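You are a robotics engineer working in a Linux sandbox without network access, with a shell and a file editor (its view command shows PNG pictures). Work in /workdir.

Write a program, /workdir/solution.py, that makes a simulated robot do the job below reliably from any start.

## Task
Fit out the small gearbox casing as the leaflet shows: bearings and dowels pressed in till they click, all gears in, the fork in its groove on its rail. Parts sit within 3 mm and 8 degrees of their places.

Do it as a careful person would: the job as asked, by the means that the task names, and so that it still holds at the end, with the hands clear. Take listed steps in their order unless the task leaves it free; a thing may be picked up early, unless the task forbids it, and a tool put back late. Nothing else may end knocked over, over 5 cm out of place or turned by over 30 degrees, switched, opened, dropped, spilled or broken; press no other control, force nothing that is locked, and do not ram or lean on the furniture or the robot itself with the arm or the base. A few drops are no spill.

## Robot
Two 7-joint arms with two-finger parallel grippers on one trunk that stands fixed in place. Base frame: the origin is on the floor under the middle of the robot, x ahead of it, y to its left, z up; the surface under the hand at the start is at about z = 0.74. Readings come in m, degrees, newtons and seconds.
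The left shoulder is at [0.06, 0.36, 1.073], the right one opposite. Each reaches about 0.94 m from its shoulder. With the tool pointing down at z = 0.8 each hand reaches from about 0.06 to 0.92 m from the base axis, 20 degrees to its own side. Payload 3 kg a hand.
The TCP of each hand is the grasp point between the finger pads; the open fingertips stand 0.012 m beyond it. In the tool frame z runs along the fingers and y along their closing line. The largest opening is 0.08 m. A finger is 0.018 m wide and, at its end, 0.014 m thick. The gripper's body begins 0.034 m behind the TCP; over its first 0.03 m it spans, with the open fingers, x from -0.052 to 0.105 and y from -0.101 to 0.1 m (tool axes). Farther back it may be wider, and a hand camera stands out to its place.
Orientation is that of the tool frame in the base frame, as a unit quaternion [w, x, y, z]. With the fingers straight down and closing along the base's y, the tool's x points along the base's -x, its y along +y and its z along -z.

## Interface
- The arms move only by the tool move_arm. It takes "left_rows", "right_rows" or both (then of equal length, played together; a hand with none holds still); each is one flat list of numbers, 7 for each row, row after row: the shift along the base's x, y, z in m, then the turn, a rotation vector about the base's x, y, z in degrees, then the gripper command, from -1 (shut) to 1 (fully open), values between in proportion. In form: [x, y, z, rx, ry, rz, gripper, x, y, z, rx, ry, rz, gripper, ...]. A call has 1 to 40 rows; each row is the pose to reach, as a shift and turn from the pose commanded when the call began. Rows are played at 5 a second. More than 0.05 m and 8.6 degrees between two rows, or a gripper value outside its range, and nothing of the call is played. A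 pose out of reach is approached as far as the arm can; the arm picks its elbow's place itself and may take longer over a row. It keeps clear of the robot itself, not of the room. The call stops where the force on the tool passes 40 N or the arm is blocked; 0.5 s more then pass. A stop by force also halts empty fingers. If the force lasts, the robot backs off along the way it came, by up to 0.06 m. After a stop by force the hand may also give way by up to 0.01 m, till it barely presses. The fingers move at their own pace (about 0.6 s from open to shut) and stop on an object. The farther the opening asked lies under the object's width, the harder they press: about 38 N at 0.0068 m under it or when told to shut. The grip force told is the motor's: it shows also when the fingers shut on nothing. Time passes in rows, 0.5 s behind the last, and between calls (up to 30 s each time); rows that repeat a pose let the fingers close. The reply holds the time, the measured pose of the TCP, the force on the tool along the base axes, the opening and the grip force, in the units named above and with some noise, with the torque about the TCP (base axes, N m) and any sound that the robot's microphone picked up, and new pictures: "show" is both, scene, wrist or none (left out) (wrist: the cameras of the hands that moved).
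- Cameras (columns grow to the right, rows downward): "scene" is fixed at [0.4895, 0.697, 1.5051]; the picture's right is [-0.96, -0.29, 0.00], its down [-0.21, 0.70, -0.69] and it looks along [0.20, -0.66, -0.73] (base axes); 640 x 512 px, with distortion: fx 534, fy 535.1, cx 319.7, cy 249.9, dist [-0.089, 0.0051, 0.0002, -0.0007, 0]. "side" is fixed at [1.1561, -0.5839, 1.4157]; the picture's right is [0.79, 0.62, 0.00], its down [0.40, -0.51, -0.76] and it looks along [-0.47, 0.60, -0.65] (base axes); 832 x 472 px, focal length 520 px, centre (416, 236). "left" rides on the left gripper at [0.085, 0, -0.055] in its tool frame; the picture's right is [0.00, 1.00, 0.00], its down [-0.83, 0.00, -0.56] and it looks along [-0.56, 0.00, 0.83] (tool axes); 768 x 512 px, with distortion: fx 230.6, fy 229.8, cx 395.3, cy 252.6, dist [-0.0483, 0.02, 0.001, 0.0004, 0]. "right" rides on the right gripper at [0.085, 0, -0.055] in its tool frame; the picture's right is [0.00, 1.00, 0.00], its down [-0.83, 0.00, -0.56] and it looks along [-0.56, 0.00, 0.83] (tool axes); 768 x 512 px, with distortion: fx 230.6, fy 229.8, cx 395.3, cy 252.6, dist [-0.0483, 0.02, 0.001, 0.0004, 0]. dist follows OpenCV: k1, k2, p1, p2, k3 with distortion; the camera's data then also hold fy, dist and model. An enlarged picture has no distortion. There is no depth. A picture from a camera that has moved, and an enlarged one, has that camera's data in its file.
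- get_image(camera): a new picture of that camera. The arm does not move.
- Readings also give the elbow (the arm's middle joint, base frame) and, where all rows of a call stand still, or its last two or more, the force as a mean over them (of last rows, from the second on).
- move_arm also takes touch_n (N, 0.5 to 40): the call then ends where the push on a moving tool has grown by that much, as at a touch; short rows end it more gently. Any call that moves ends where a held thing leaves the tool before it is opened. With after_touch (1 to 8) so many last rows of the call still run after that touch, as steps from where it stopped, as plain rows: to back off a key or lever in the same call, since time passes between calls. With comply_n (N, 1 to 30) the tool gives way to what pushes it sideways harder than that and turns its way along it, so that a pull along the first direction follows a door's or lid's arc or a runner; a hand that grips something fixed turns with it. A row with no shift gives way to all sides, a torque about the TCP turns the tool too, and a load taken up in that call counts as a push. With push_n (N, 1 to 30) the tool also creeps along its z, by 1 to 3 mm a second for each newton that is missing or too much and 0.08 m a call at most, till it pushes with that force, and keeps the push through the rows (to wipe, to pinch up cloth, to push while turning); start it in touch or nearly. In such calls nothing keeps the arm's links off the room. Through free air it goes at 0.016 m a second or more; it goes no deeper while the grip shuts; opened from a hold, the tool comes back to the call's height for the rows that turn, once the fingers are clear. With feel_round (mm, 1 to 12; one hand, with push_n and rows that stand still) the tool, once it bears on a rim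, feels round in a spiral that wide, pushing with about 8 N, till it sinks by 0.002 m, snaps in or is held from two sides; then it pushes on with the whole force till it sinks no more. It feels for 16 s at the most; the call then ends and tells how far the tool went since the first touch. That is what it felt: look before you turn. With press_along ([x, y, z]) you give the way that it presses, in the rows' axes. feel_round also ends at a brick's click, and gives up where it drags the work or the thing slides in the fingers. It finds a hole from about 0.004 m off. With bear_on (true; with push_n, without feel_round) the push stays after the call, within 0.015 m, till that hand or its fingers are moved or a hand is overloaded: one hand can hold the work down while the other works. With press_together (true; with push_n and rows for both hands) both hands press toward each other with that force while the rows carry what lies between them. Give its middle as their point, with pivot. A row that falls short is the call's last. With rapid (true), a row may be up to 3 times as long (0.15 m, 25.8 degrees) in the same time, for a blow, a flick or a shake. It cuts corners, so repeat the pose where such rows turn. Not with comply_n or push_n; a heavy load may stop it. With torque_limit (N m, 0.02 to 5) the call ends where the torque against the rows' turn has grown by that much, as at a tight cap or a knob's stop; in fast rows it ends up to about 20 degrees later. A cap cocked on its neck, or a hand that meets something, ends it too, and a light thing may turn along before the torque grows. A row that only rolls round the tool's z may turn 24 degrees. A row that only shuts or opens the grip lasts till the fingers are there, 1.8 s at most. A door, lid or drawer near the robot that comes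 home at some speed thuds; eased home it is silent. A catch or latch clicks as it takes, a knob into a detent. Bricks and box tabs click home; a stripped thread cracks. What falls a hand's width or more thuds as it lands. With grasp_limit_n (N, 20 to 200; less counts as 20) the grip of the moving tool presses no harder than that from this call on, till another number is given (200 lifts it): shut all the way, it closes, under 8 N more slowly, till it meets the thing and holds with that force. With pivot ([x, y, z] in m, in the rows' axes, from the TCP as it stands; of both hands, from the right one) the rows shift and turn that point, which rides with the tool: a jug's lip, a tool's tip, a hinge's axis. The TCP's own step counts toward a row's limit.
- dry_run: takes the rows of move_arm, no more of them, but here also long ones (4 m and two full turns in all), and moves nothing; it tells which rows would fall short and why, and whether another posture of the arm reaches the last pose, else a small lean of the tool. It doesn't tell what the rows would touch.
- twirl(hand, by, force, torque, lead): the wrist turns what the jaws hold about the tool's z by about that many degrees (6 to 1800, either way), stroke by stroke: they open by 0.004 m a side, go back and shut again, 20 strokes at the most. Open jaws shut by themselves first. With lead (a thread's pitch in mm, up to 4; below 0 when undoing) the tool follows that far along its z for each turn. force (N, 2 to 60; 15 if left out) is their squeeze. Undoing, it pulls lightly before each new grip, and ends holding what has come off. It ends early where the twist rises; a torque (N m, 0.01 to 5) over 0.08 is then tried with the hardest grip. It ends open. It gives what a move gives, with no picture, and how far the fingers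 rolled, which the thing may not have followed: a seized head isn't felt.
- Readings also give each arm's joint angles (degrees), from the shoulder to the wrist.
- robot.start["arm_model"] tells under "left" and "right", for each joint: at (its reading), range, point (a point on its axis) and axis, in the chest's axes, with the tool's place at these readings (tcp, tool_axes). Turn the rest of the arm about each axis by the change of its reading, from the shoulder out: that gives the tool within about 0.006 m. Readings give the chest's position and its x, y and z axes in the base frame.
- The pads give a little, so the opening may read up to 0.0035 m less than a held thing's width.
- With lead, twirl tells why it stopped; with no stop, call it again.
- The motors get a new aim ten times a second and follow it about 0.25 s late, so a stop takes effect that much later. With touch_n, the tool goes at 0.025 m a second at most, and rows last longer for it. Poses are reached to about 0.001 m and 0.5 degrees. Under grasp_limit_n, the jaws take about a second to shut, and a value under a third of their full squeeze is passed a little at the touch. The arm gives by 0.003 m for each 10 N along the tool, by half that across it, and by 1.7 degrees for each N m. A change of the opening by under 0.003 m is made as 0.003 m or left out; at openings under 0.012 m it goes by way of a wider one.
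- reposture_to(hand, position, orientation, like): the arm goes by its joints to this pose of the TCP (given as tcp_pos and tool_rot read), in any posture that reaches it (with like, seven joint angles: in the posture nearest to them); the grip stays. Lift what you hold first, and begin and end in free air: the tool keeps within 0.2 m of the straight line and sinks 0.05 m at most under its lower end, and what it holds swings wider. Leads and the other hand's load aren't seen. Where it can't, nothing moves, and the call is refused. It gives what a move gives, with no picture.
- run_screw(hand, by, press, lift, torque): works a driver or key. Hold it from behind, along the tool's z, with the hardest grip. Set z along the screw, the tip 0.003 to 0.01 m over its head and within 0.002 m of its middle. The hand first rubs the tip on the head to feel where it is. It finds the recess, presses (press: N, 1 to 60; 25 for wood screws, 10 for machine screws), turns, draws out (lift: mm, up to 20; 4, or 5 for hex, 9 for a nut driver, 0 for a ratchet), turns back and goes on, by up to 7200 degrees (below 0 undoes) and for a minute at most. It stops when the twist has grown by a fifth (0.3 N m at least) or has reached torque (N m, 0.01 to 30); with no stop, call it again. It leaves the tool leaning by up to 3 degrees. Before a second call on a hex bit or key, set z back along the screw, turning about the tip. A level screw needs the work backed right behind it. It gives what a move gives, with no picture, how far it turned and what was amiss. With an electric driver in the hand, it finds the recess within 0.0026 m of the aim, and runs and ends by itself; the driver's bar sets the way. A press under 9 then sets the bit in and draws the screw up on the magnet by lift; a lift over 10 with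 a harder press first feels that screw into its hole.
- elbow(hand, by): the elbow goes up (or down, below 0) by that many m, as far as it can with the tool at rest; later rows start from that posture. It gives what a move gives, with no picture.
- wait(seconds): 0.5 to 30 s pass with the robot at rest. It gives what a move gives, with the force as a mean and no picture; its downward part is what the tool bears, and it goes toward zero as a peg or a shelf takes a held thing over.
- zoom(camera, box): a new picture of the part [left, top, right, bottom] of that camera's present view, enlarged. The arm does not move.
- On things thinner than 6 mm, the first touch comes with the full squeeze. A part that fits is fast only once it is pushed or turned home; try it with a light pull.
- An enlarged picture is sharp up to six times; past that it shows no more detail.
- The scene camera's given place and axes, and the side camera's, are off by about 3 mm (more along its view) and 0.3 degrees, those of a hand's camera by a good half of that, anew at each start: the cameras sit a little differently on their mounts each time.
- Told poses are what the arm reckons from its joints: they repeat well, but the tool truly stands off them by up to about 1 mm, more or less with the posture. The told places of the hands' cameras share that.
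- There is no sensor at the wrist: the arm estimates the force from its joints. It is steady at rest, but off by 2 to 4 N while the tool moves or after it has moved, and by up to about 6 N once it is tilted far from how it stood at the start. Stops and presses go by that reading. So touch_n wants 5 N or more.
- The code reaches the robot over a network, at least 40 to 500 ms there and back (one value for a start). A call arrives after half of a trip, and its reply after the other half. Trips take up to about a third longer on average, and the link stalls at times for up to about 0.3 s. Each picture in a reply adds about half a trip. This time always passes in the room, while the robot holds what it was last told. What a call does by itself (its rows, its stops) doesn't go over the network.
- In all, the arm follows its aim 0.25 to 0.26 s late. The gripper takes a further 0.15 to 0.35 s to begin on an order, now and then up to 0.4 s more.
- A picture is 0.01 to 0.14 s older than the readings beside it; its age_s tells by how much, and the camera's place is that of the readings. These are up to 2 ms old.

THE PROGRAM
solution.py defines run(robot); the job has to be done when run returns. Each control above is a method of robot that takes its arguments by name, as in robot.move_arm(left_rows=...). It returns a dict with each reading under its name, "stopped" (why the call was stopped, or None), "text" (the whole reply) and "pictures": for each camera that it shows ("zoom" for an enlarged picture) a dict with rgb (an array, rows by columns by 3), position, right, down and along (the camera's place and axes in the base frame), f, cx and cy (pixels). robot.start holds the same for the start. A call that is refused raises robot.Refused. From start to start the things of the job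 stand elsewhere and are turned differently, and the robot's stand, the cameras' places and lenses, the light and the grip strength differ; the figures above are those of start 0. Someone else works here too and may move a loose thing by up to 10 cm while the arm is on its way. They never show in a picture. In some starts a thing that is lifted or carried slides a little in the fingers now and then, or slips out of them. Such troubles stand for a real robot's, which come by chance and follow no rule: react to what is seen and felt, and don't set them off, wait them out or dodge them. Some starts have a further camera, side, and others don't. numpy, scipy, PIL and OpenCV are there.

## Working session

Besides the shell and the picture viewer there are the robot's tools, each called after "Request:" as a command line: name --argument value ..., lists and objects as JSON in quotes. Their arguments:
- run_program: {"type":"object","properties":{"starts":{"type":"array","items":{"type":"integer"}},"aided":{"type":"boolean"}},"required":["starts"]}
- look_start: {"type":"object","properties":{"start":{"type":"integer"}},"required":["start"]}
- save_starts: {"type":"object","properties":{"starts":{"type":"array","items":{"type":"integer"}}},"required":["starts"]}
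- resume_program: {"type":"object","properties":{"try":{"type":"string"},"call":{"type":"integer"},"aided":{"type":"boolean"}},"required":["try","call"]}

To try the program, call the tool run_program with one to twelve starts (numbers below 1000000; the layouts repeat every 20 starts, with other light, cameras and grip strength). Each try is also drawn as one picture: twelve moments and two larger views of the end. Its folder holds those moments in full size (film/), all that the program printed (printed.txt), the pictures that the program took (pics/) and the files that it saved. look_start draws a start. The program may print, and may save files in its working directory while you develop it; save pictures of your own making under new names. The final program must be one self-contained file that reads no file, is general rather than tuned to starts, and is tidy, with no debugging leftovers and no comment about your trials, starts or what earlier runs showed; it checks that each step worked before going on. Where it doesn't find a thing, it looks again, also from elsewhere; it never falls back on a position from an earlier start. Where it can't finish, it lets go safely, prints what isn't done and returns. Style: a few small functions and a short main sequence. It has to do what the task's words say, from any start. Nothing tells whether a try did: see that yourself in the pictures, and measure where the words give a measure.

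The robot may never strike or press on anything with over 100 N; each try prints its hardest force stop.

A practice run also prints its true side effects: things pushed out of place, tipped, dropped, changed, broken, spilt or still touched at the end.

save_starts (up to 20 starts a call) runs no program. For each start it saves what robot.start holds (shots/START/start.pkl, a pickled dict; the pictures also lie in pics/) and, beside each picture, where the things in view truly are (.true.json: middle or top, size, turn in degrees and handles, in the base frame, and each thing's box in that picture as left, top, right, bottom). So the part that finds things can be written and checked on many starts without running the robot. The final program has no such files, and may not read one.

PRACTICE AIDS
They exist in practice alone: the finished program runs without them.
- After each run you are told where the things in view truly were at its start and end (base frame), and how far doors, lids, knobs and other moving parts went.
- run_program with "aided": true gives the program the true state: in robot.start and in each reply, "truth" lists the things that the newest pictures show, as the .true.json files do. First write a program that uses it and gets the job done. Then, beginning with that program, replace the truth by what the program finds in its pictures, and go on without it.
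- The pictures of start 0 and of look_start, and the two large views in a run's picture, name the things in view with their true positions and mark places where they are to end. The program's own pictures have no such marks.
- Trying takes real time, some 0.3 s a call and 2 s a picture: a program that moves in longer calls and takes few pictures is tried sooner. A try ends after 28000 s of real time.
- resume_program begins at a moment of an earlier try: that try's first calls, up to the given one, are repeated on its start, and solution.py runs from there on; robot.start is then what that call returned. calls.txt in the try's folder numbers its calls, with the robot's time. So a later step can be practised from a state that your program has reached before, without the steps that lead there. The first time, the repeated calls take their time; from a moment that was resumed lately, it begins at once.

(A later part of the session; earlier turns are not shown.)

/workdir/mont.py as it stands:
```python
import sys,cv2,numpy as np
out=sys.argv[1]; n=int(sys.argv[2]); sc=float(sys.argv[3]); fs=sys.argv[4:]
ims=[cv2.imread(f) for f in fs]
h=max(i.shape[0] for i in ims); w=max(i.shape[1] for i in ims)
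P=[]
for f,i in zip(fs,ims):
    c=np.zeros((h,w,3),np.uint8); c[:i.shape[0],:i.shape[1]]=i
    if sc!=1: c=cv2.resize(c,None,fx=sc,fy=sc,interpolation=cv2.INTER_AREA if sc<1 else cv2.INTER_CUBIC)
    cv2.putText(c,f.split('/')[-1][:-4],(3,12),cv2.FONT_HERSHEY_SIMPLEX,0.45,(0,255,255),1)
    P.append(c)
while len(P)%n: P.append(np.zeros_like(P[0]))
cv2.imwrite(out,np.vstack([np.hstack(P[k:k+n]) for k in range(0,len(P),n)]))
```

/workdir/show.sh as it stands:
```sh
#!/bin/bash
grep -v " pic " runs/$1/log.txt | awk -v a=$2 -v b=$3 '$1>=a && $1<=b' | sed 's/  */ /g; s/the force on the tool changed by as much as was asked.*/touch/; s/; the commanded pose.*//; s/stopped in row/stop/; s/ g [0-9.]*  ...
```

Request:
run_program --starts '[220,221,222,223,224,226,227,228,229,230,231,232]' --aided true

```text
start 220: the program ran to its end; ended at 1057 s after 534 calls; force stops 0; side effects: none; picture: runs/037_start220/film.png
truly, at the start (base frame, m): ring magnet middle [0.613, -0.002, 0.757], turned -132.0 degrees; final drive wheel middle [0.685, 0.373, 0.772], turned 78.0 degrees; two-gear layshaft middle [0.74, 0.175, 0.791], turned -90.0 degrees; reverse gear middle [0.775, -0.17, 0.758], turned -90.0 degrees; grooved drive shaft middle [0.75, 0.265, 0.804], turned -90.0 degrees; bronze selector fork middle [0.717, -0.356, 0.751], turned 147.0 degrees; selector rail middle [0.63, 0.165, 0.797], turned -90.0 degrees; red-sealed bearing middle [0.599, -0.138, 0.758], turned -170.0 degrees; small sealed bearing middle [0.597, -0.081, 0.757], turned 162.0 degrees; small sealed bearing middle [0.655, -0.19, 0.757], turned -90.0 degrees; locating dowel middle [0.777, -0.376, 0.745], turned -57.0 degrees; locating dowel middle [0.63, -0.348, 0.745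], turned -17.0 degrees; small gearbox casing middle [0.723, 0.001, 0.785], turned -90.0 degrees; casing parts board middle [0.69, 0.0, 0.756], turned -90.0 degrees
truly, at the end (base frame, m): ring magnet middle [0.682, -0.017, 0.773], turned -131.0 degrees; final drive wheel middle [0.726, 0.058, 0.797], turned 64.0 degrees; two-gear layshaft middle [0.725, 0.005, 0.799], turned -90.0 degrees; reverse gear middle [0.759, -0.041, 0.807], turned 15.0 degrees; grooved drive shaft middle [0.725, -0.041, 0.812], turned -92.0 degrees; bronze selector fork middle [0.725, -0.063, 0.826], turned -89.0 degrees; selector rail middle [0.725, -0.083, 0.817], turned -135.0 degrees; red-sealed bearing middle [0.725, 0.057, 0.774], turned -170.0 degrees; small sealed bearing middle [0.725, 0.005, 0.775], turned 102.0 degrees; small sealed bearing middle [0.725, -0.041, 0.775], turned -44.0 degrees; locating dowel middle [0.784, 0.091, 0.803], turned -165.0 degrees; locating dowel middle [0.727, -0.234, 0.757], turned -17.0 degrees
red bearing: the red bearing is no longer where it was seen
far dowel: the dowel has turned too far in the fingers
far dowel: the fingers missed the dowel
Not done: far dowel, near dowel
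WRONG far dowel 6.8 21
WRONG near dowel 152.2 90
fitted 10 clock 1056.1 cpu 182 calls 529

start 221: the program ran to its end; ended at 676 s after 375 calls; force stops 0; side effects: none; picture: runs/037_start221/film.png
truly, at the start (base frame, m): ring magnet middle [0.442, -0.107, 0.757], turned 155.0 degrees; final drive wheel middle [0.518, 0.425, 0.772], turned 104.0 degrees; two-gear layshaft middle [0.433, 0.143, 0.789], turned -58.0 degrees; reverse gear middle [0.645, -0.129, 0.758], turned 71.0 degrees; grooved drive shaft middle [0.613, 0.389, 0.79], turned -135.0 degrees; bronze selector fork middle [0.576, -0.194, 0.763], turned -115.0 degrees; selector rail middle [0.48, 0.215, 0.797], turned -90.0 degrees; red-sealed bearing middle [0.56, -0.12, 0.758], turned -90.0 degrees; small sealed bearing middle [0.457, 0.053, 0.757], turned 140.0 degrees; small sealed bearing middle [0.455, -0.156, 0.757], turned 74.0 degrees; locating dowel middle [0.524, -0.188, 0.757], turned 60.0 degrees; locating dowel middle [0.601, -0.29, 0.745], turned 61.0 degrees; casing parts board middle [0.54, 0.05, 0.756], turned -90.0 degrees; small gearbox casing middle [0.573, 0.051, 0.785], turned -90.0 degrees
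truly, at the end (base frame, m): ring magnet middle [0.533, 0.033, 0.773], turned 155.0 degrees; final drive wheel middle [0.575, 0.107, 0.797], turned 105.0 degrees; two-gear layshaft middle [0.576, 0.055, 0.799], turned -58.0 degrees; reverse gear middle [0.609, 0.009, 0.807], turned 177.0 degrees; grooved drive shaft middle [0.576, 0.009, 0.812], turned -134.0 degrees; bronze selector fork middle [0.575, -0.013, 0.826], turned -91.0 degrees; selector rail middle [0.575, -0.033, 0.817], turned -134.0 degrees; red-sealed bearing middle [0.575, 0.107, 0.774], turned 30.0 degrees; small sealed bearing middle [0.575, 0.055, 0.775], turned 110.0 degrees; small sealed bearing middle [0.575, 0.009, 0.775], turned 59.0 degrees; locating dowel middle [0.52, -0.049, 0.797], turned -90.0 degrees; locating dowel middle [0.637, 0.141, 0.797], turned 129.0 degrees
All parts are fitted.
fitted 12 clock 675.2 cpu 119 calls 369

start 222: the program ran to its end; ended at 698 s after 398 calls; force stops 0; side effects: none; picture: runs/037_start222/film.png
truly, at the start (base frame, m): ring magnet middle [0.6, -0.232, 0.757], turned 139.0 degrees; final drive wheel middle [0.565, 0.303, 0.775], turned -90.0 degrees; two-gear layshaft middle [0.699, 0.131, 0.789], turned 120.0 degrees; reverse gear middle [0.651, -0.228, 0.758], turned -153.0 degrees; grooved drive shaft middle [0.663, 0.284, 0.79], turned 118.0 degrees; bronze selector fork middle [0.626, -0.387, 0.754], turned -92.0 degrees; selector rail middle [0.53, 0.115, 0.797], turned -90.0 degrees; red-sealed bearing middle [0.501, -0.05, 0.758], turned -1.0 degrees; small sealed bearing middle [0.489, -0.26, 0.757], turned -176.0 degrees; small sealed bearing middle [0.481, 0.063, 0.757], turned -51.0 degrees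; locating dowel middle [0.537, -0.42, 0.745], turned -107.0 degrees; locating dowel middle [0.673, -0.337, 0.757], turned 20.0 degrees; casing parts board middle [0.59, -0.05, 0.756], turned -90.0 degrees; small gearbox casing middle [0.623, -0.049, 0.785], turned -90.0 degrees
truly, at the end (base frame, m): ring magnet middle [0.582, -0.066, 0.773], turned 124.0 degrees; final drive wheel middle [0.625, 0.008, 0.797], turned -89.0 degrees; two-gear layshaft middle [0.625, -0.044, 0.799], turned 120.0 degrees; reverse gear middle [0.66, -0.091, 0.807], turned -33.0 degrees; grooved drive shaft middle [0.626, -0.09, 0.812], turned 118.0 degrees; bronze selector fork middle [0.626, -0.112, 0.826], turned -90.0 degrees; selector rail middle [0.625, -0.132, 0.817], turned -44.0 degrees; red-sealed bearing middle [0.625, 0.007, 0.774], turned -105.0 degrees; small sealed bearing middle [0.626, -0.091, 0.775], turned -176.0 degrees; small sealed bearing middle [0.625, -0.045, 0.775], turned -20.0 degrees; locating dowel middle [0.57, -0.149, 0.797], turned -164.0 degrees; locating dowel middle [0.687, 0.041, 0.797], turned 120.0 degrees
All parts are fitted.
fitted 12 clock 697.1 cpu 97 calls 393

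start 223: the program ran to its end; ended at 663 s after 393 calls; force stops 0; side effects: none; picture: runs/037_start223/film.png
truly, at the start (base frame, m): ring magnet middle [0.566, 0.124, 0.757], turned -66.0 degrees; final drive wheel middle [0.585, 0.305, 0.789], turned -90.0 degrees; two-gear layshaft middle [0.69, 0.225, 0.791], turned -90.0 degrees; reverse gear middle [0.722, -0.138, 0.758], turned 2.0 degrees; grooved drive shaft middle [0.645, 0.404, 0.79], turned 117.0 degrees; bronze selector fork middle [0.741, -0.243, 0.762], turned 170.0 degrees; selector rail middle [0.58, 0.215, 0.797], turned -90.0 degrees; red-sealed bearing middle [0.552, 0.023, 0.758], turned 176.0 degrees; small sealed bearing middle [0.549, -0.08, 0.757], turned -138.0 degrees; small sealed bearing middle [0.657, -0.119, 0.757], turned -52.0 degrees; locating dowel middle [0.627, -0.354, 0.745], turned 128.0 degrees; locating dowel middle [0.568, -0.298, 0.745], turned -69.0 degrees; casing parts board middle [0.64, 0.05, 0.756], turned -90.0 degrees; small gearbox casing middle [0.673, 0.051, 0.785], turned -90.0 degrees; gearbox leaflet middle [0.9, -0.02, 0.873], turned -90.0 degrees
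truly, at the end (base frame, m): ring magnet middle [0.632, 0.034, 0.773], turned -97.0 degrees; final drive wheel middle [0.675, 0.108, 0.797], turned 60.0 degrees; two-gear layshaft middle [0.675, 0.055, 0.799], turned -89.0 degrees; reverse gear middle [0.709, 0.009, 0.807], turned 107.0 degrees; grooved drive shaft middle [0.675, 0.009, 0.812], turned 116.0 degrees; bronze selector fork middle [0.675, -0.013, 0.826], turned -90.0 degrees; selector rail middle [0.675, -0.033, 0.817], turned -136.0 degrees; red-sealed bearing middle [0.675, 0.107, 0.774], turned -110.0 degrees; small sealed bearing middle [0.675, 0.055, 0.775], turned -77.0 degrees; small sealed bearing middle [0.675, 0.009, 0.775], turned -52.0 degrees; locating dowel middle [0.619, -0.049, 0.797], turned 37.0 degrees; locating dowel middle [0.737, 0.141, 0.797], turned -171.0 degrees
middle bearing: the small bearing is no longer where it was seen
All parts are fitted.
fitted 12 clock 662.8 cpu 105 calls 387

start 224: the program ran to its end; ended at 553 s after 325 calls; force stops 0; side effects: none; picture: runs/037_start224/film.png
truly, at the start (base frame, m): ring magnet middle [0.46, 0.073, 0.757], turned -150.0 degrees; final drive wheel middle [0.486, 0.339, 0.789], turned -133.0 degrees; two-gear layshaft middle [0.59, 0.195, 0.791], turned -90.0 degrees; reverse gear middle [0.625, -0.15, 0.758], turned -90.0 degrees; grooved drive shaft middle [0.585, 0.537, 0.757], turned 5.0 degrees; bronze selector fork middle [0.56, -0.353, 0.751], turned 16.0 degrees; selector rail middle [0.48, 0.185, 0.797], turned -90.0 degrees; red-sealed bearing middle [0.445, -0.005, 0.758], turned -101.0 degrees; small sealed bearing middle [0.441, -0.117, 0.757], turned 107.0 degrees; small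 sealed bearing middle [0.496, -0.134, 0.757], turned 14.0 degrees; locating dowel middle [0.498, -0.402, 0.745], turned -72.0 degrees; locating dowel middle [0.582, -0.271, 0.757], turned 12.0 degrees; casing parts board middle [0.54, 0.02, 0.756], turned -90.0 degrees; small gearbox casing middle [0.573, 0.021, 0.785], turned -90.0 degrees; gearbox leaflet middle [0.832, -0.094, 0.873], turned -96.0 degrees; blue work shorts middle [0.961, 0.375, 0.773], its own corners (two of the hem, then the upper outer ends) [[0.908, 0.384, 0.741], [0.913, 0.266, 0.741], [1.022, 0.252, 0.743], [1.049, 0.402, 0.743]], the middle of its top edge [0.977, 0.297, 0.741], 18% lying open
truly, at the end (base frame, m): ring magnet middle [0.533, 0.003, 0.773], turned -165.0 degrees; final drive wheel middle [0.575, 0.077, 0.797], turned -128.0 degrees; two-gear layshaft middle [0.575, 0.025, 0.799], turned -90.0 degrees; reverse gear middle [0.609, -0.02, 0.807], turned 15.0 degrees; grooved drive shaft middle [0.575, -0.02, 0.812], turned 147.0 degrees; bronze selector fork middle [0.575, -0.042, 0.826], turned -90.0 degrees; selector rail middle [0.576, -0.062, 0.817], turned -45.0 degrees; red-sealed bearing middle [0.575, 0.077, 0.774], turned 153.0 degrees; small sealed bearing middle [0.575, -0.021, 0.775], turned 152.0 degrees; small sealed bearing middle [0.575, 0.025, 0.775], turned 74.0 degrees; locating dowel middle [0.519, -0.079, 0.797], turned -163.0 degrees; locating dowel middle [0.637, 0.111, 0.797], turned 160.0 degrees
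All parts are fitted.
fitted 12 clock 552.6 cpu 84 calls 320

start 226: the program ran to its end; ended at 733 s after 405 calls; force stops 0; side effects: none; picture: runs/037_start226/film.png
truly, at the start (base frame, m): ring magnet middle [0.495, -0.071, 0.757], turned -115.0 degrees; final drive wheel middle [0.502, 0.414, 0.772], turned 34.0 degrees; two-gear layshaft middle [0.481, 0.042, 0.789], turned -170.0 degrees; reverse gear middle [0.668, -0.107, 0.758], turned -147.0 degrees; grooved drive shaft middle [0.628, 0.404, 0.79], turned 91.0 degrees; bronze selector fork middle [0.582, -0.287, 0.751], turned 11.0 degrees; selector rail middle [0.53, 0.215, 0.797], turned -90.0 degrees; red-sealed bearing middle [0.61, -0.12, 0.758], turned -90.0 degrees; small sealed bearing middle [0.5, -0.14, 0.757], turned -90.0 degrees; small sealed bearing middle [0.555, -0.14, 0.757], turned -90.0 degrees; locating dowel middle [0.697, -0.337, 0.745], turned -13.0 degrees; locating dowel middle [0.649, -0.219, 0.757], turned -68.0 degrees; casing parts board middle [0.59, 0.05, 0.756], turned -90.0 degrees; small gearbox casing middle [0.623, 0.051, 0.785], turned -90.0 degrees; gearbox leaflet middle [0.909, 0.069, 0.873], turned -89.0 degrees
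truly, at the end (base frame, m): ring magnet middle [0.583, 0.033, 0.773], turned -85.0 degrees; final drive wheel middle [0.625, 0.107, 0.797], turned 44.0 degrees; two-gear layshaft middle [0.625, 0.055, 0.799], turned -171.0 degrees; reverse gear middle [0.659, 0.009, 0.807], turned -81.0 degrees; grooved drive shaft middle [0.625, 0.009, 0.812], turned 91.0 degrees; bronze selector fork middle [0.625, -0.013, 0.826], turned -90.0 degrees; selector rail middle [0.625, -0.033, 0.817], turned -45.0 degrees; red-sealed bearing middle [0.625, 0.107, 0.774], turned -60.0 degrees; small sealed bearing middle [0.625, 0.055, 0.775], turned -149.0 degrees; small sealed bearing middle [0.625, 0.009, 0.775], turned -45.0 degrees; locating dowel middle [0.687, 0.141, 0.797], turned 58.0 degrees; locating dowel middle [0.569, -0.049, 0.797], turned 61.0 degrees
reverse gear: the hand was stopped on its way
far dowel: the hand was stopped on its way
All parts are fitted.
fitted 12 clock 731.8 cpu 134 calls 399

start 227: the program ran to its end; ended at 668 s after 386 calls; force stops 1, the hardest at 40 N; side effects: none; picture: runs/037_start227/film.png
truly, at the start (base frame, m): ring magnet middle [0.56, -0.198, 0.757], turned 141.0 degrees; final drive wheel middle [0.585, 0.155, 0.789], turned -90.0 degrees; two-gear layshaft middle [0.69, 0.075, 0.791], turned -90.0 degrees; reverse gear middle [0.733, -0.287, 0.758], turned 78.0 degrees; grooved drive shaft middle [0.64, 0.233, 0.79], turned 141.0 degrees; bronze selector fork middle [0.682, -0.379, 0.763], turned 35.0 degrees; selector rail middle [0.58, 0.065, 0.797], turned -90.0 degrees; red-sealed bearing middle [0.549, -0.099, 0.758], turned 76.0 degrees; small sealed bearing middle [0.55, -0.29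, 0.757], turned -90.0 degrees; small sealed bearing middle [0.661, -0.277, 0.757], turned -35.0 degrees; locating dowel middle [0.63, -0.346, 0.757], turned -177.0 degrees; locating dowel middle [0.638, -0.447, 0.745], turned -118.0 degrees; casing parts board middle [0.64, -0.1, 0.756], turned -90.0 degrees; small gearbox casing middle [0.673, -0.099, 0.785], turned -90.0 degrees
truly, at the end (base frame, m): ring magnet middle [0.632, -0.116, 0.773], turned 140.0 degrees; final drive wheel middle [0.676, -0.042, 0.797], turned -90.0 degrees; two-gear layshaft middle [0.675, -0.095, 0.799], turned -93.0 degrees; reverse gear middle [0.71, -0.14, 0.807], turned -178.0 degrees; grooved drive shaft middle [0.676, -0.14, 0.812], turned 143.0 degrees; bronze selector fork middle [0.675, -0.162, 0.826], turned -90.0 degrees; selector rail middle [0.675, -0.182, 0.817], turned -45.0 degrees; red-sealed bearing middle [0.676, -0.042, 0.774], turned 150.0 degrees; small sealed bearing middle [0.676, -0.14, 0.775], turned -47.0 degrees; small sealed bearing middle [0.676, -0.094, 0.775], turned -6.0 degrees; locating dowel middle [0.62, -0.198, 0.797], turned -115.0 degrees; locating dowel middle [0.737, -0.008, 0.797], turned 11.0 degrees
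third bearing: the hand was stopped on its way
far dowel: the far dowel did not click
far dowel: the far dowel did not click
All parts are fitted.
fitted 12 clock 666.5 cpu 81 calls 381

start 228: the program ran to its end; ended at 992 s after 478 calls; force stops 0; side effects: none; picture: runs/037_start228/film.png
truly, at the start (base frame, m): ring magnet middle [0.488, -0.177, 0.757], turned 125.0 degrees; final drive wheel middle [0.476, 0.266, 0.787], turned -91.0 degrees; two-gear layshaft middle [0.698, 0.179, 0.791], turned 179.0 degrees; reverse gear middle [0.675, -0.17, 0.758], turned -90.0 degrees; grooved drive shaft middle [0.65, 0.265, 0.804], turned -90.0 degrees; bronze selector fork middle [0.653, -0.348, 0.751], turned -3.0 degrees; selector rail middle [0.53, 0.165, 0.797], turned -90.0 degrees; red-sealed bearing middle [0.61, -0.17, 0.758], turned -90.0 degrees; small sealed bearing middle [0.495, 0.06, 0.757], turned -65.0 degrees; small sealed bearing middle [0.555, -0.19, 0.757], turned -90.0 degrees; locating dowel middle [0.558, -0.229, 0.757], turned -36.0 degrees; locating dowel middle [0.596, -0.285, 0.757], turned 151.0 degrees; casing parts board middle [0.59, 0.0, 0.756], turned -90.0 degrees; small gearbox casing middle [0.623, 0.001, 0.785], turned -90.0 degrees
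truly, at the end (base frame, m): ring magnet middle [0.582, -0.017, 0.773], turned 168.0 degrees; final drive wheel middle [0.626, 0.056, 0.797], turned -91.0 degrees; two-gear layshaft middle [0.625, 0.004, 0.799], turned -131.0 degrees; reverse gear middle [0.659, -0.043, 0.807], turned 45.0 degrees; grooved drive shaft middle [0.625, -0.042, 0.812], turned -92.0 degrees; bronze selector fork middle [0.625, -0.064, 0.826], turned -90.0 degrees; selector rail middle [0.625, -0.084, 0.817], turned -46.0 degrees; small sealed bearing middle [0.625, 0.004, 0.775], turned -134.0 degrees; small sealed bearing middle [0.625, -0.042, 0.775], turned -61.0 degrees; locating dowel middle [0.688, 0.089, 0.797], turned -157.0 degrees; locating dowel middle [0.569, -0.099, 0.797], turned 12.0 degrees
middle bearing: the hand was stopped on its way
ring magnet: the ring magnet is no longer where it was seen
layshaft: the hand was stopped on its way
layshaft: the hand was stopped on its way
layshaft: the hand was stopped on its way
layshaft: the hand was stopped on its way
All parts are fitted.
fitted 12 clock 991.0 cpu 280 calls 473

start 229: the program ran to its end; ended at 608 s after 365 calls; force stops 0; side effects: none; picture: runs/037_start229/film.png
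truly, at the start (base frame, m): ring magnet middle [0.415, 0.006, 0.757], turned 88.0 degrees; final drive wheel middle [0.377, 0.405, 0.788], turned -30.0 degrees; two-gear layshaft middle [0.385, 0.145, 0.789], turned 103.0 degrees; reverse gear middle [0.593, -0.108, 0.758], turned -96.0 degrees; grooved drive shaft middle [0.519, 0.448, 0.79], turned -155.0 degrees; bronze selector fork middle [0.548, -0.236, 0.754], turned -103.0 degrees; selector rail middle [0.43, 0.265, 0.797], turned -90.0 degrees; red-sealed bearing middle [0.51, -0.07, 0.758], turned -90.0 degrees; small sealed bearing middle [0.408, -0.098, 0.757], turned 77.0 degrees; small sealed bearing middle [0.455, -0.09, 0.757], turned -90.0 degrees; locating dowel middle [0.599, -0.17, 0.757], turned 162.0 degrees; locating dowel middle [0.456, -0.199, 0.757], turned 73.0 degrees; casing parts board middle [0.49, 0.1, 0.756], turned -90.0 degrees; small gearbox casing middle [0.523, 0.101, 0.785], turned -90.0 degrees; gearbox leaflet middle [0.804, 0.03, 0.873], turned -89.0 degrees
truly, at the end (base frame, m): ring magnet middle [0.482, 0.083, 0.773], turned 88.0 degrees; final drive wheel middle [0.525, 0.157, 0.797], turned -29.0 degrees; two-gear layshaft middle [0.525, 0.105, 0.799], turned 103.0 degrees; reverse gear middle [0.559, 0.059, 0.807], turned 10.0 degrees; grooved drive shaft middle [0.525, 0.059, 0.812], turned -155.0 degrees; bronze selector fork middle [0.525, 0.037, 0.826], turned -90.0 degrees; selector rail middle [0.525, 0.017, 0.817], turned -165.0 degrees; red-sealed bearing middle [0.525, 0.157, 0.774], turned 131.0 degrees; small sealed bearing middle [0.525, 0.105, 0.775], turned 17.0 degrees; small sealed bearing middle [0.525, 0.059, 0.775], turned -135.0 degrees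; locating dowel middle [0.587, 0.191, 0.797], turned -41.0 degrees; locating dowel middle [0.47, 0.001, 0.797], turned 3.0 degrees; casing parts board middle [0.49, 0.1, 0.756], turned -90.0 degrees
All parts are fitted.
fitted 12 clock 607.5 cpu 107 calls 360

start 230: the program ran to its end; ended at 574 s after 359 calls; force stops 1, the hardest at 40 N; side effects: none; picture: runs/037_start230/film.png
truly, at the start (base frame, m): ring magnet middle [0.446, -0.134, 0.757], turned 95.0 degrees; final drive wheel middle [0.502, 0.249, 0.772], turned -45.0 degrees; two-gear layshaft middle [0.59, 0.075, 0.791], turned -90.0 degrees; reverse gear middle [0.451, -0.202, 0.758], turned -36.0 degrees; grooved drive shaft middle [0.6, 0.165, 0.804], turned -90.0 degrees; bronze selector fork middle [0.601, -0.459, 0.751], turned 78.0 degrees; selector rail middle [0.48, 0.065, 0.797], turned -90.0 degrees; red-sealed bearing middle [0.573, -0.291, 0.758], turned -163.0 degrees; small sealed bearing middle [0.45, -0.29, 0.757], turned -90.0 degrees; small sealed bearing middle [0.501, -0.264, 0.757], turned 101.0 degrees; locating dowel middle [0.455, -0.463, 0.745], turned -177.0 degrees; locating dowel middle [0.544, -0.396, 0.757], turned -10.0 degrees; casing parts board middle [0.54, -0.1, 0.756], turned -90.0 degrees; small gearbox casing middle [0.573, -0.099, 0.785], turned -90.0 degrees; gearbox leaflet middle [0.875, -0.228, 0.873], turned -105.0 degrees
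truly, at the end (base frame, m): ring magnet middle [0.533, -0.117, 0.773], turned 95.0 degrees; final drive wheel middle [0.575, -0.042, 0.797], turned -56.0 degrees; two-gear layshaft middle [0.575, -0.095, 0.799], turned -91.0 degrees; reverse gear middle [0.609, -0.14, 0.807], turned 69.0 degrees; grooved drive shaft middle [0.575, -0.141, 0.812], turned -90.0 degrees; bronze selector fork middle [0.575, -0.163, 0.826], turned -90.0 degrees; selector rail middle [0.575, -0.183, 0.817], turned -45.0 degrees; red-sealed bearing middle [0.575, -0.043, 0.774], turned -59.0 degrees; small sealed bearing middle [0.575, -0.095, 0.775], turned -30.0 degrees; small sealed bearing middle [0.575, -0.141, 0.775], turned 56.0 degrees; locating dowel middle [0.638, -0.009, 0.798], turned 37.0 degrees; locating dowel middle [0.52, -0.199, 0.797], turned -172.0 degrees
All parts are fitted.
fitted 12 clock 573.3 cpu 72 calls 354

start 231: the program ran to its end; ended at 707 s after 393 calls; force stops 0; side effects: none; picture: runs/037_start231/film.png
truly, at the start (base frame, m): ring magnet middle [0.542, 0.057, 0.757], turned 115.0 degrees; final drive wheel middle [0.519, 0.45, 0.773], turned -151.0 degrees; two-gear layshaft middle [0.69, 0.275, 0.791], turned -90.0 degrees; reverse gear middle [0.53, 0.172, 0.758], turned -26.0 degrees; grooved drive shaft middle [0.672, 0.446, 0.79], turned -12.0 degrees; bronze selector fork middle [0.679, -0.198, 0.763], turned -2.0 degrees; selector rail middle [0.58, 0.265, 0.797], turned -90.0 degrees; red-sealed bearing middle [0.665, -0.108, 0.758], turned 47.0 degrees; small sealed bearing middle [0.547, -0.071, 0.757], turned -150.0 degrees; small sealed bearing middle [0.734, -0.069, 0.757], turned 139.0 degrees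; locating dowel middle [0.577, -0.133, 0.757], turned 37.0 degrees; locating dowel middle [0.723, -0.249, 0.745], turned -5.0 degrees; small gearbox casing middle [0.673, 0.101, 0.785], turned -90.0 degrees; casing parts board middle [0.64, 0.1, 0.756], turned -90.0 degrees; gearbox leaflet middle [0.962, 0.06, 0.873], turned -101.0 degrees
truly, at the end (base frame, m): final drive wheel middle [0.675, 0.157, 0.797], turned 169.0 degrees; two-gear layshaft middle [0.675, 0.105, 0.799], turned -90.0 degrees; reverse gear middle [0.71, 0.059, 0.807], turned -101.0 degrees; grooved drive shaft middle [0.676, 0.059, 0.812], turned -12.0 degrees; bronze selector fork middle [0.676, 0.037, 0.826], turned -90.0 degrees; selector rail middle [0.676, 0.017, 0.817], turned -45.0 degrees; red-sealed bearing middle [0.675, 0.157, 0.774], turned 121.0 degrees; small sealed bearing middle [0.675, 0.105, 0.775], turned -90.0 degrees; small sealed bearing middle [0.675, 0.059, 0.775], turned -176.0 degrees; locating dowel middle [0.62, 0.001, 0.797], turned 119.0 degrees; locating dowel middle [0.738, 0.191, 0.797], turned -38.0 degrees
All parts are fitted.
fitted 12 clock 706.4 cpu 109 calls 388

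start 232: the program ran to its end; ended at 648 s after 369 calls; force stops 0; side effects: none; picture: runs/037_start232/film.png
truly, at the start (base frame, m): ring magnet middle [0.511, 0.148, 0.757], turned 43.0 degrees; final drive wheel middle [0.565, 0.42, 0.789], turned 93.0 degrees; two-gear layshaft middle [0.64, 0.275, 0.791], turned -90.0 degrees; reverse gear middle [0.694, -0.079, 0.758], turned -157.0 degrees; grooved drive shaft middle [0.471, 0.35, 0.802], turned 81.0 degrees; bronze selector fork middle [0.68, -0.154, 0.765], turned -90.0 degrees; selector rail middle [0.53, 0.265, 0.797], turned -90.0 degrees; red-sealed bearing middle [0.628, -0.08, 0.758], turned 15.0 degrees; small sealed bearing middle [0.5, -0.09, 0.757], turned -90.0 degrees; small sealed bearing middle [0.555, -0.09, 0.757], turned -90.0 degrees; locating dowel middle [0.662, -0.284, 0.745], turned 177.0 degrees; locating dowel middle [0.632, -0.184, 0.757], turned -43.0 degrees; small gearbox casing middle [0.623, 0.101, 0.785], turned -90.0 degrees; gearbox leaflet middle [0.895, 0.015, 0.873], turned -98.0 degrees; casing parts board middle [0.59, 0.1, 0.756], turned -90.0 degrees
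truly, at the end (base frame, m): ring magnet middle [0.583, 0.083, 0.773], turned 43.0 degrees; final drive wheel middle [0.625, 0.157, 0.797], turned 64.0 degrees; two-gear layshaft middle [0.625, 0.106, 0.799], turned -90.0 degrees; reverse gear middle [0.659, 0.059, 0.807], turned -22.0 degrees; grooved drive shaft middle [0.626, 0.059, 0.812], turned 81.0 degrees; bronze selector fork middle [0.626, 0.037, 0.826], turned -91.0 degrees; selector rail middle [0.626, 0.017, 0.817], turned -135.0 degrees; red-sealed bearing middle [0.625, 0.157, 0.774], turned 45.0 degrees; small sealed bearing middle [0.625, 0.059, 0.775], turned -91.0 degrees; small sealed bearing middle [0.625, 0.105, 0.775], turned -30.0 degrees; locating dowel middle [0.687, 0.191, 0.797], turned -125.0 degrees; locating dowel middle [0.569, 0.001, 0.797], turned 86.0 degrees
middle bearing: the small bearing is no longer where it was seen
All parts are fitted.
fitted 12 clock 647.5 cpu 91 calls 363
```

```bash
cd /workdir; grep -n "===== far" runs/037_start220/log.txt | head -20; ./show.sh 037_start220 500 800 200 | grep -v "refit" | head -120
```

```text
315:  484 ===== far dowel
343:  517 ===== far dowel
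371:  562 ===== far dowel
392:  603 ===== far dowel
410:  623 ===== far dowel
463:  735 ===== far dowel
494:  778 ===== far dowel
537:  853 ===== far dowel
560:  883 ===== far dowel
583:  911 ===== far dowel
606:  941 ===== far dowel
629:  969 ===== far dowel
652:  997 ===== far dowel
675: 1024 ===== far dowel
 503 hold 1.32 shift (0.36 -0.02 -0.01) rot (-0.01 0.01 -0.01) w 8.60
 503 hand est (669.2 -99.5 851.0) tilt 0.48 low 89.53 est-true (-0.81 -0.48 1.01) true tilt 0.00
 507 mv r 8 touch_n at (671.3 -107.6 823.0) err (-0.38 0.25 -0.82) 0.00 F (-0.60 0.00 0.90) w 8.60 
 507 hold 1.36 shift (0.06 -0.03 0.15) rot (-0.01 0.02 -0.00) w 8.60
 507 hand est (669.0 -99.0 815.3) tilt 0.23 low 53.57 est-true (-0.03 -0.97 1.31) true tilt 1.00
 509 over est (669.0 -99.2 809.1) tilt 0.00 low 47.25
 511 mv r 5 touch_n at (671.6 -108.0 810.3) err (0.26 -0.37 2.23) 0.00 F (-1.20 -2.70 6.2) w 8.60 
 514 mv r 10 push_n,press_along at (671.6 -108.0 810.3) err (-0.10 -0.20 -0.50) 0.00 F (-0.50 -1.50 6.5) w 8.60 
 514 depth (0.26 -0.37 2.23)
 517 mv r 4 at (671.0 -107.4 850.1) err (-0.60 0.60 -2.20) 0.00 F (-0.80 1.00 0.20) w 15.70 
 517 check 1.26 (0.54 0.26 1.51) 0.98
 517 check est (669.5 -99.0 801.6) tilt 0.98 low 39.68 est-true (-0.46 0.04 -0.36) true tilt 0.00
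 517 ===== far dowel
 526 seen dowel 1.30 (-55.2 -102.9 63.8) t0
 526 plan 0.9 l pick(y-120 t0) place(y-120 t0) -> far dowel contact 9.5
 533 close dowel 1.11 (1.02 0.40 0.19) 0.52
 533 part est (670.6 -98.3 803.1) tilt 0.00 low 41.19 est-true (0.63 0.71 1.07) true tilt 0.00
 533 plan 0.5 l pick(y-120 t0) place(y-120 t0) -> far dowel contact 9.5
 538 mv l 6 touch_n at (670.6 -98.3 815.5) err (0.03 -0.31 0.31) 0.00 F (2.80 -0.20 -0.10) w 16.00 
 548 hold 0.92 shift (-0.24 -0.01 -0.25) rot (-0.01 -0.32 0.00) w 9.00
 548 hand est (787.1 89.9 850.9) tilt 0.40 low 88.94 est-true (1.12 0.89 0.85) true tilt 1.00
 552 mv l 8 touch_n at (788.0 91.2 829.2) err (-0.02 0.38 0.39) 0.00 F (2.20 0.20 -1.20) w 9.00 
 552 hold 1.13 shift (-0.05 0.02 0.04) rot (0.01 -0.34 0.00) w 9.00
 552 hand est (788.4 91.8 816.4) tilt 0.43 low 54.11 est-true (1.39 0.78 1.40) true tilt 0.00
 554 over est (788.4 91.7 809.7) tilt 0.00 low 47.25
 556 mv l 6 touch_n at (788.6 91.3 817.0) err (0.40 -0.12 3.12) 0.00 F (-0.60 1.80 8.2) w 9.00 
 559 mv l 10 push_n,press_along at (788.6 91.3 817.0) err (0.00 0.00 -0.10) 0.00 F (-0.40 1.40 7.3) w 9.00 
 559 depth (0.40 -0.12 3.12)
 562 mv l 4 at (788.5 91.4 856.0) err (-0.10 0.10 -3.00) 0.00 F (2.70 -0.40 -3.00) w 16.00 
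 562 check 0.45 (-0.88 0.85 -1.56) 0.61
 562 check est (787.5 92.5 799.1) tilt 0.61 low 36.64 est-true (2.48 1.54 -3.89) true tilt 12.00
 562 ===== far dowel
 569 seen dowel 1.30 (56.5 86.1 62.4) t90; dowel 0.67 (42.3 -27.8 66.1) t36
 569 plan 3.9 l pick(y-3 t20) place(y90 t70) -> far dowel contact 14.5
 575 close wide 0.69
 575 close dowel 0.62 (-0.13 -0.34 1.96) 76.06
 575 part est (781.8 91.8 805.1) tilt 76.62 low 45.92 est-true (-3.17 0.83 2.07) true tilt 12.00
 575 plan 3.4 l pick(y-4 t12) place(y90 t65) -> far dowel contact 13.0
 581 mv l 6 touch_n at (775.0 92.3 810.0) err (0.30 0.01 0.32) 0.00 F (1.10 -0.40 -0.90) w 16.60 
 588 hold 0.76 shift (-0.50 -0.06 6.2) rot (0.04 -28.3 0.08) w 8.80
 588 hand est (788.7 93.6 858.6) tilt 28.65 low 95.37 est-true (0.72 3.55 12.6) true tilt 64.00
 588 replan inf
 588 !! again: the dowel has turned too far in the fingers
 588 !! the dowel has turned too far in the fingers
 600 mv l 15 touch_n at (775.2 92.3 811.6) err (0.13 0.06 1.62) 0.00 F (1.30 0.80 2.20) w 8.80 
 603 ===== far dowel
 606 seen dowel 1.30 (49.9 86.5 69.2) t90
 606 plan 3.6 l pick(y-3 t20) place(y90 t70) -> far dowel contact 13.5
 611 close wide 0.69
 611 close dowel 0.91 (2.86 -0.36 4.02) 60.54
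 611 part est (778.6 92.1 813.8) tilt 59.81 low 52.12 est-true (-5.4 1.06 10.8) true tilt 21.00
 611 plan 2.6 l pick(y-4 t40) place(y75 t20) -> far dowel contact 8.5
 614 close wide 0.61
 614 close dowel 0.95 (-1.31 -0.07 -0.51) 71.03
 614 part est (776.7 92.1 813.5) tilt 69.00 low 52.92 est-true (-7.3 1.09 10.5) true tilt 21.00
 614 plan 2.6 l pick(y-1 t39) place(y75 t30) -> far dowel contact 8.5
 618 mv l 6 touch_n at (770.2 92.2 825.1) err (0.43 -0.19 0.55) 0.00 F (2.40 -0.10 -1.60) w 16.00 
 620 !! the fingers missed the dowel
 623 ===== far dowel
 625 seen dowel 0.65 (-37.7 5.3 28.1) t90
 633 seen 
 642 seen 
 650 seen 
 666 seen dowel 1.10 (-95.5 -354.3 3.49) t90
 670 seen 
 675 seen dowel 0.70 (-49.2 -90.6 63.7) t0; dowel 0.66 (-85.9 -22.6 20.0) t15
 692 seen dowel 0.67 (-230.1 182.9 10.0) t90
 696 seen dowel 0.69 (-230.0 299.4 10.0) t90
 700 seen 
 712 seen dowel 1.16 (-96.7 -353.6 4.66) t90
 712 plan none
 715 close dowel 1.00 (-0.20 -0.13 0.84) 90.57
 715 part est (629.6 -348.8 745.8) tilt 90.00 low 1.02 est-true (-0.43 -0.77 0.83) true tilt 90.00
 715 pull clear by 10.00 0.00
 722 mv r 6 touch_n at (630.4 -348.4 752.8) err (0.87 0.37 -0.53) 0.00 F (-0.30 -0.30 0.20) w 18.40 
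 723 plan none
 723 plan none
 723 plan none
 723 plan none
 723 plan 4.9 l pick(y-107 t20) place(y90 t70) -> far dowel contact 9.0
 723 plan none
 723 plan none
 723 plan none
 723 plan none
 723 plan none
 723 plan none
 723 plan none
 723 lay 180.00 (726.1 -234.6 764.8 0.00 -0.00 72.9) 0.00 (726.1 -234.6 756.6)
 730 mv r 6 touch_n at (726.1 -234.6 764.8) err (-0.36 -0.44 0.20) 0.00 F (-0.40 -1.60 -0.50) w 8.80 
 735 ===== far dowel
 738 seen dowel 1.22 (-0.73 -239.2 15.5) t90
 742 seen dowel 0.96 (0.04 -240.3 15.3) t90
 747 seen dowel 0.82 (88.9 115.1 24.3) t32
 755 seen dowel 1.05 (1.56 -239.5 16.0) t90
 755 plan none
 758 close dowel 0.97 (-0.12 -0.17 0.41) 90.30
 758 part est (726.0 -234.6 756.8) tilt 90.00 low -0.26 est-true (-1.01 -0.63 -0.23) true tilt 90.00
 758 pull clear by 22.00 0.09
 765 mv r 6 touch_n at (726.6 -235.0 765.1) err (0.64 -0.37 0.68) 0.00 F (-1.40 -0.90 0.40) w 29.50 
 767 plan none
 767 plan none
 767 plan none
 767 plan none
 767 plan none
 767 plan none
 767 plan none
 767 plan none
 767 plan none
 767 plan none
 767 plan none
 767 plan none
 767 lay 156.00 (724.5 -234.8 765.2 0.00 -0.00 -17.0) 0.00 (724.6 -234.8 756.8)
 773 mv r 6 touch_n at (724.5 -234.8 765.2) err (0.21 0.43 0.12) 0.00 F (-0.10 -0.10 1.60) w 21.20 
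 778 ===== far dowel
 785 seen 
 790 seen dowel 0.70 (48.4 -30.0 65.4) t37
 796 seen 
 799 seen 
```

```bash
cd /workdir; sed -n 343,375p runs/037_start220/log.txt | cut -c1-220; P=$(awk '$1>=548 && $1<=606 && /pic d/ {print $3}' runs/037_start220/log.txt); echo $P; F=""; for p in $P; do F="$F runs/037_start220/$p.jpg"; done; python mont.py m1.png 3 0.6 $F
```

```text
  517 ===== far dowel
  526 seen dowel 1.30 (-55.2 -102.9 63.8) t0
  526       pic d089_seen call 292
  526 plan 0.9 l pick(y-120 t0) place(y-120 t0) -> far dowel contact 9.5
  533 close dowel 1.11 (1.02 0.40 0.19) 0.52
  533       pic d090_close call 295
  533    part est (670.6 -98.3 803.1) tilt 0.00 low 41.19 est-true (0.63 0.71 1.07) true tilt 0.00
  533 plan 0.5 l pick(y-120 t0) place(y-120 t0) -> far dowel contact 9.5
  538    mv l 6 touch_n at (670.6 -98.3 815.5) err (0.03 -0.31 0.31) 0.00 F (2.80 -0.20 -0.10) w 16.00 g 0.20 q [19,62,28,65,-29,59,-71] 
  548 hold 0.92 shift (-0.24 -0.01 -0.25) rot (-0.01 -0.32 0.00) w 9.00
  548    hand est (787.1 89.9 850.9) tilt 0.40 low 88.94 est-true (1.12 0.89 0.85) true tilt 1.00
  548       pic d091_hand call 302
  548 refit (1.14 0.78 0.37) 0.00 0.11 0.53
  548       pic d092_casing call 303
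  552    mv l 8 touch_n at (788.0 91.2 829.2) err (-0.02 0.38 0.39) 0.00 F (2.20 0.20 -1.20) w 9.00 g 27.10 q [5,63,27,60,-28,62,-89] 
  552 hold 1.13 shift (-0.05 0.02 0.04) rot (0.01 -0.34 0.00) w 9.00
  552    hand est (788.4 91.8 816.4) tilt 0.43 low 54.11 est-true (1.39 0.78 1.40) true tilt 0.00
  552       pic d093_hand call 306
  552 refit (0.21 0.22 0.17) 0.07 0.08 0.45
  552       pic d094_casing call 307
  554    over est (788.4 91.7 809.7) tilt 0.00 low 47.25
  556    mv l 6 touch_n at (788.6 91.3 817.0) err (0.40 -0.12 3.12) 0.00 F (-0.60 1.80 8.2) w 9.00 g 27.20 q [5,65,26,59,-28,62,-89] 
  559    mv l 10 push_n,press_along at (788.6 91.3 817.0) err (0.00 0.00 -0.10) 0.00 F (-0.40 1.40 7.3) w 9.00 g 27.00 q [5,65,26,59,-28,62,-89] 
  559 depth (0.40 -0.12 3.12)
  562    mv l 4  at (788.5 91.4 856.0) err (-0.10 0.10 -3.00) 0.00 F (2.70 -0.40 -3.00) w 16.00 g 0.00 q [5,61,27,60,-27,65,-89] 
  562 check 0.45 (-0.88 0.85 -1.56) 0.61
  562       pic d095_check call 313
  562    check est (787.5 92.5 799.1) tilt 0.61 low 36.64 est-true (2.48 1.54 -3.89) true tilt 12.00
  562 ===== far dowel
  569 refit (-0.48 0.03 -0.31) -0.03 0.03 0.51
  569       pic d096_casing call 316
  569 seen dowel 1.30 (56.5 86.1 62.4) t90; dowel 0.67 (42.3 -27.8 66.1) t36
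  569       pic d097_seen call 316
d091_hand d092_casing d093_hand d094_casing d095_check d096_casing d097_seen d098_close d099_hand d100_casing d101_casing d102_seen
```

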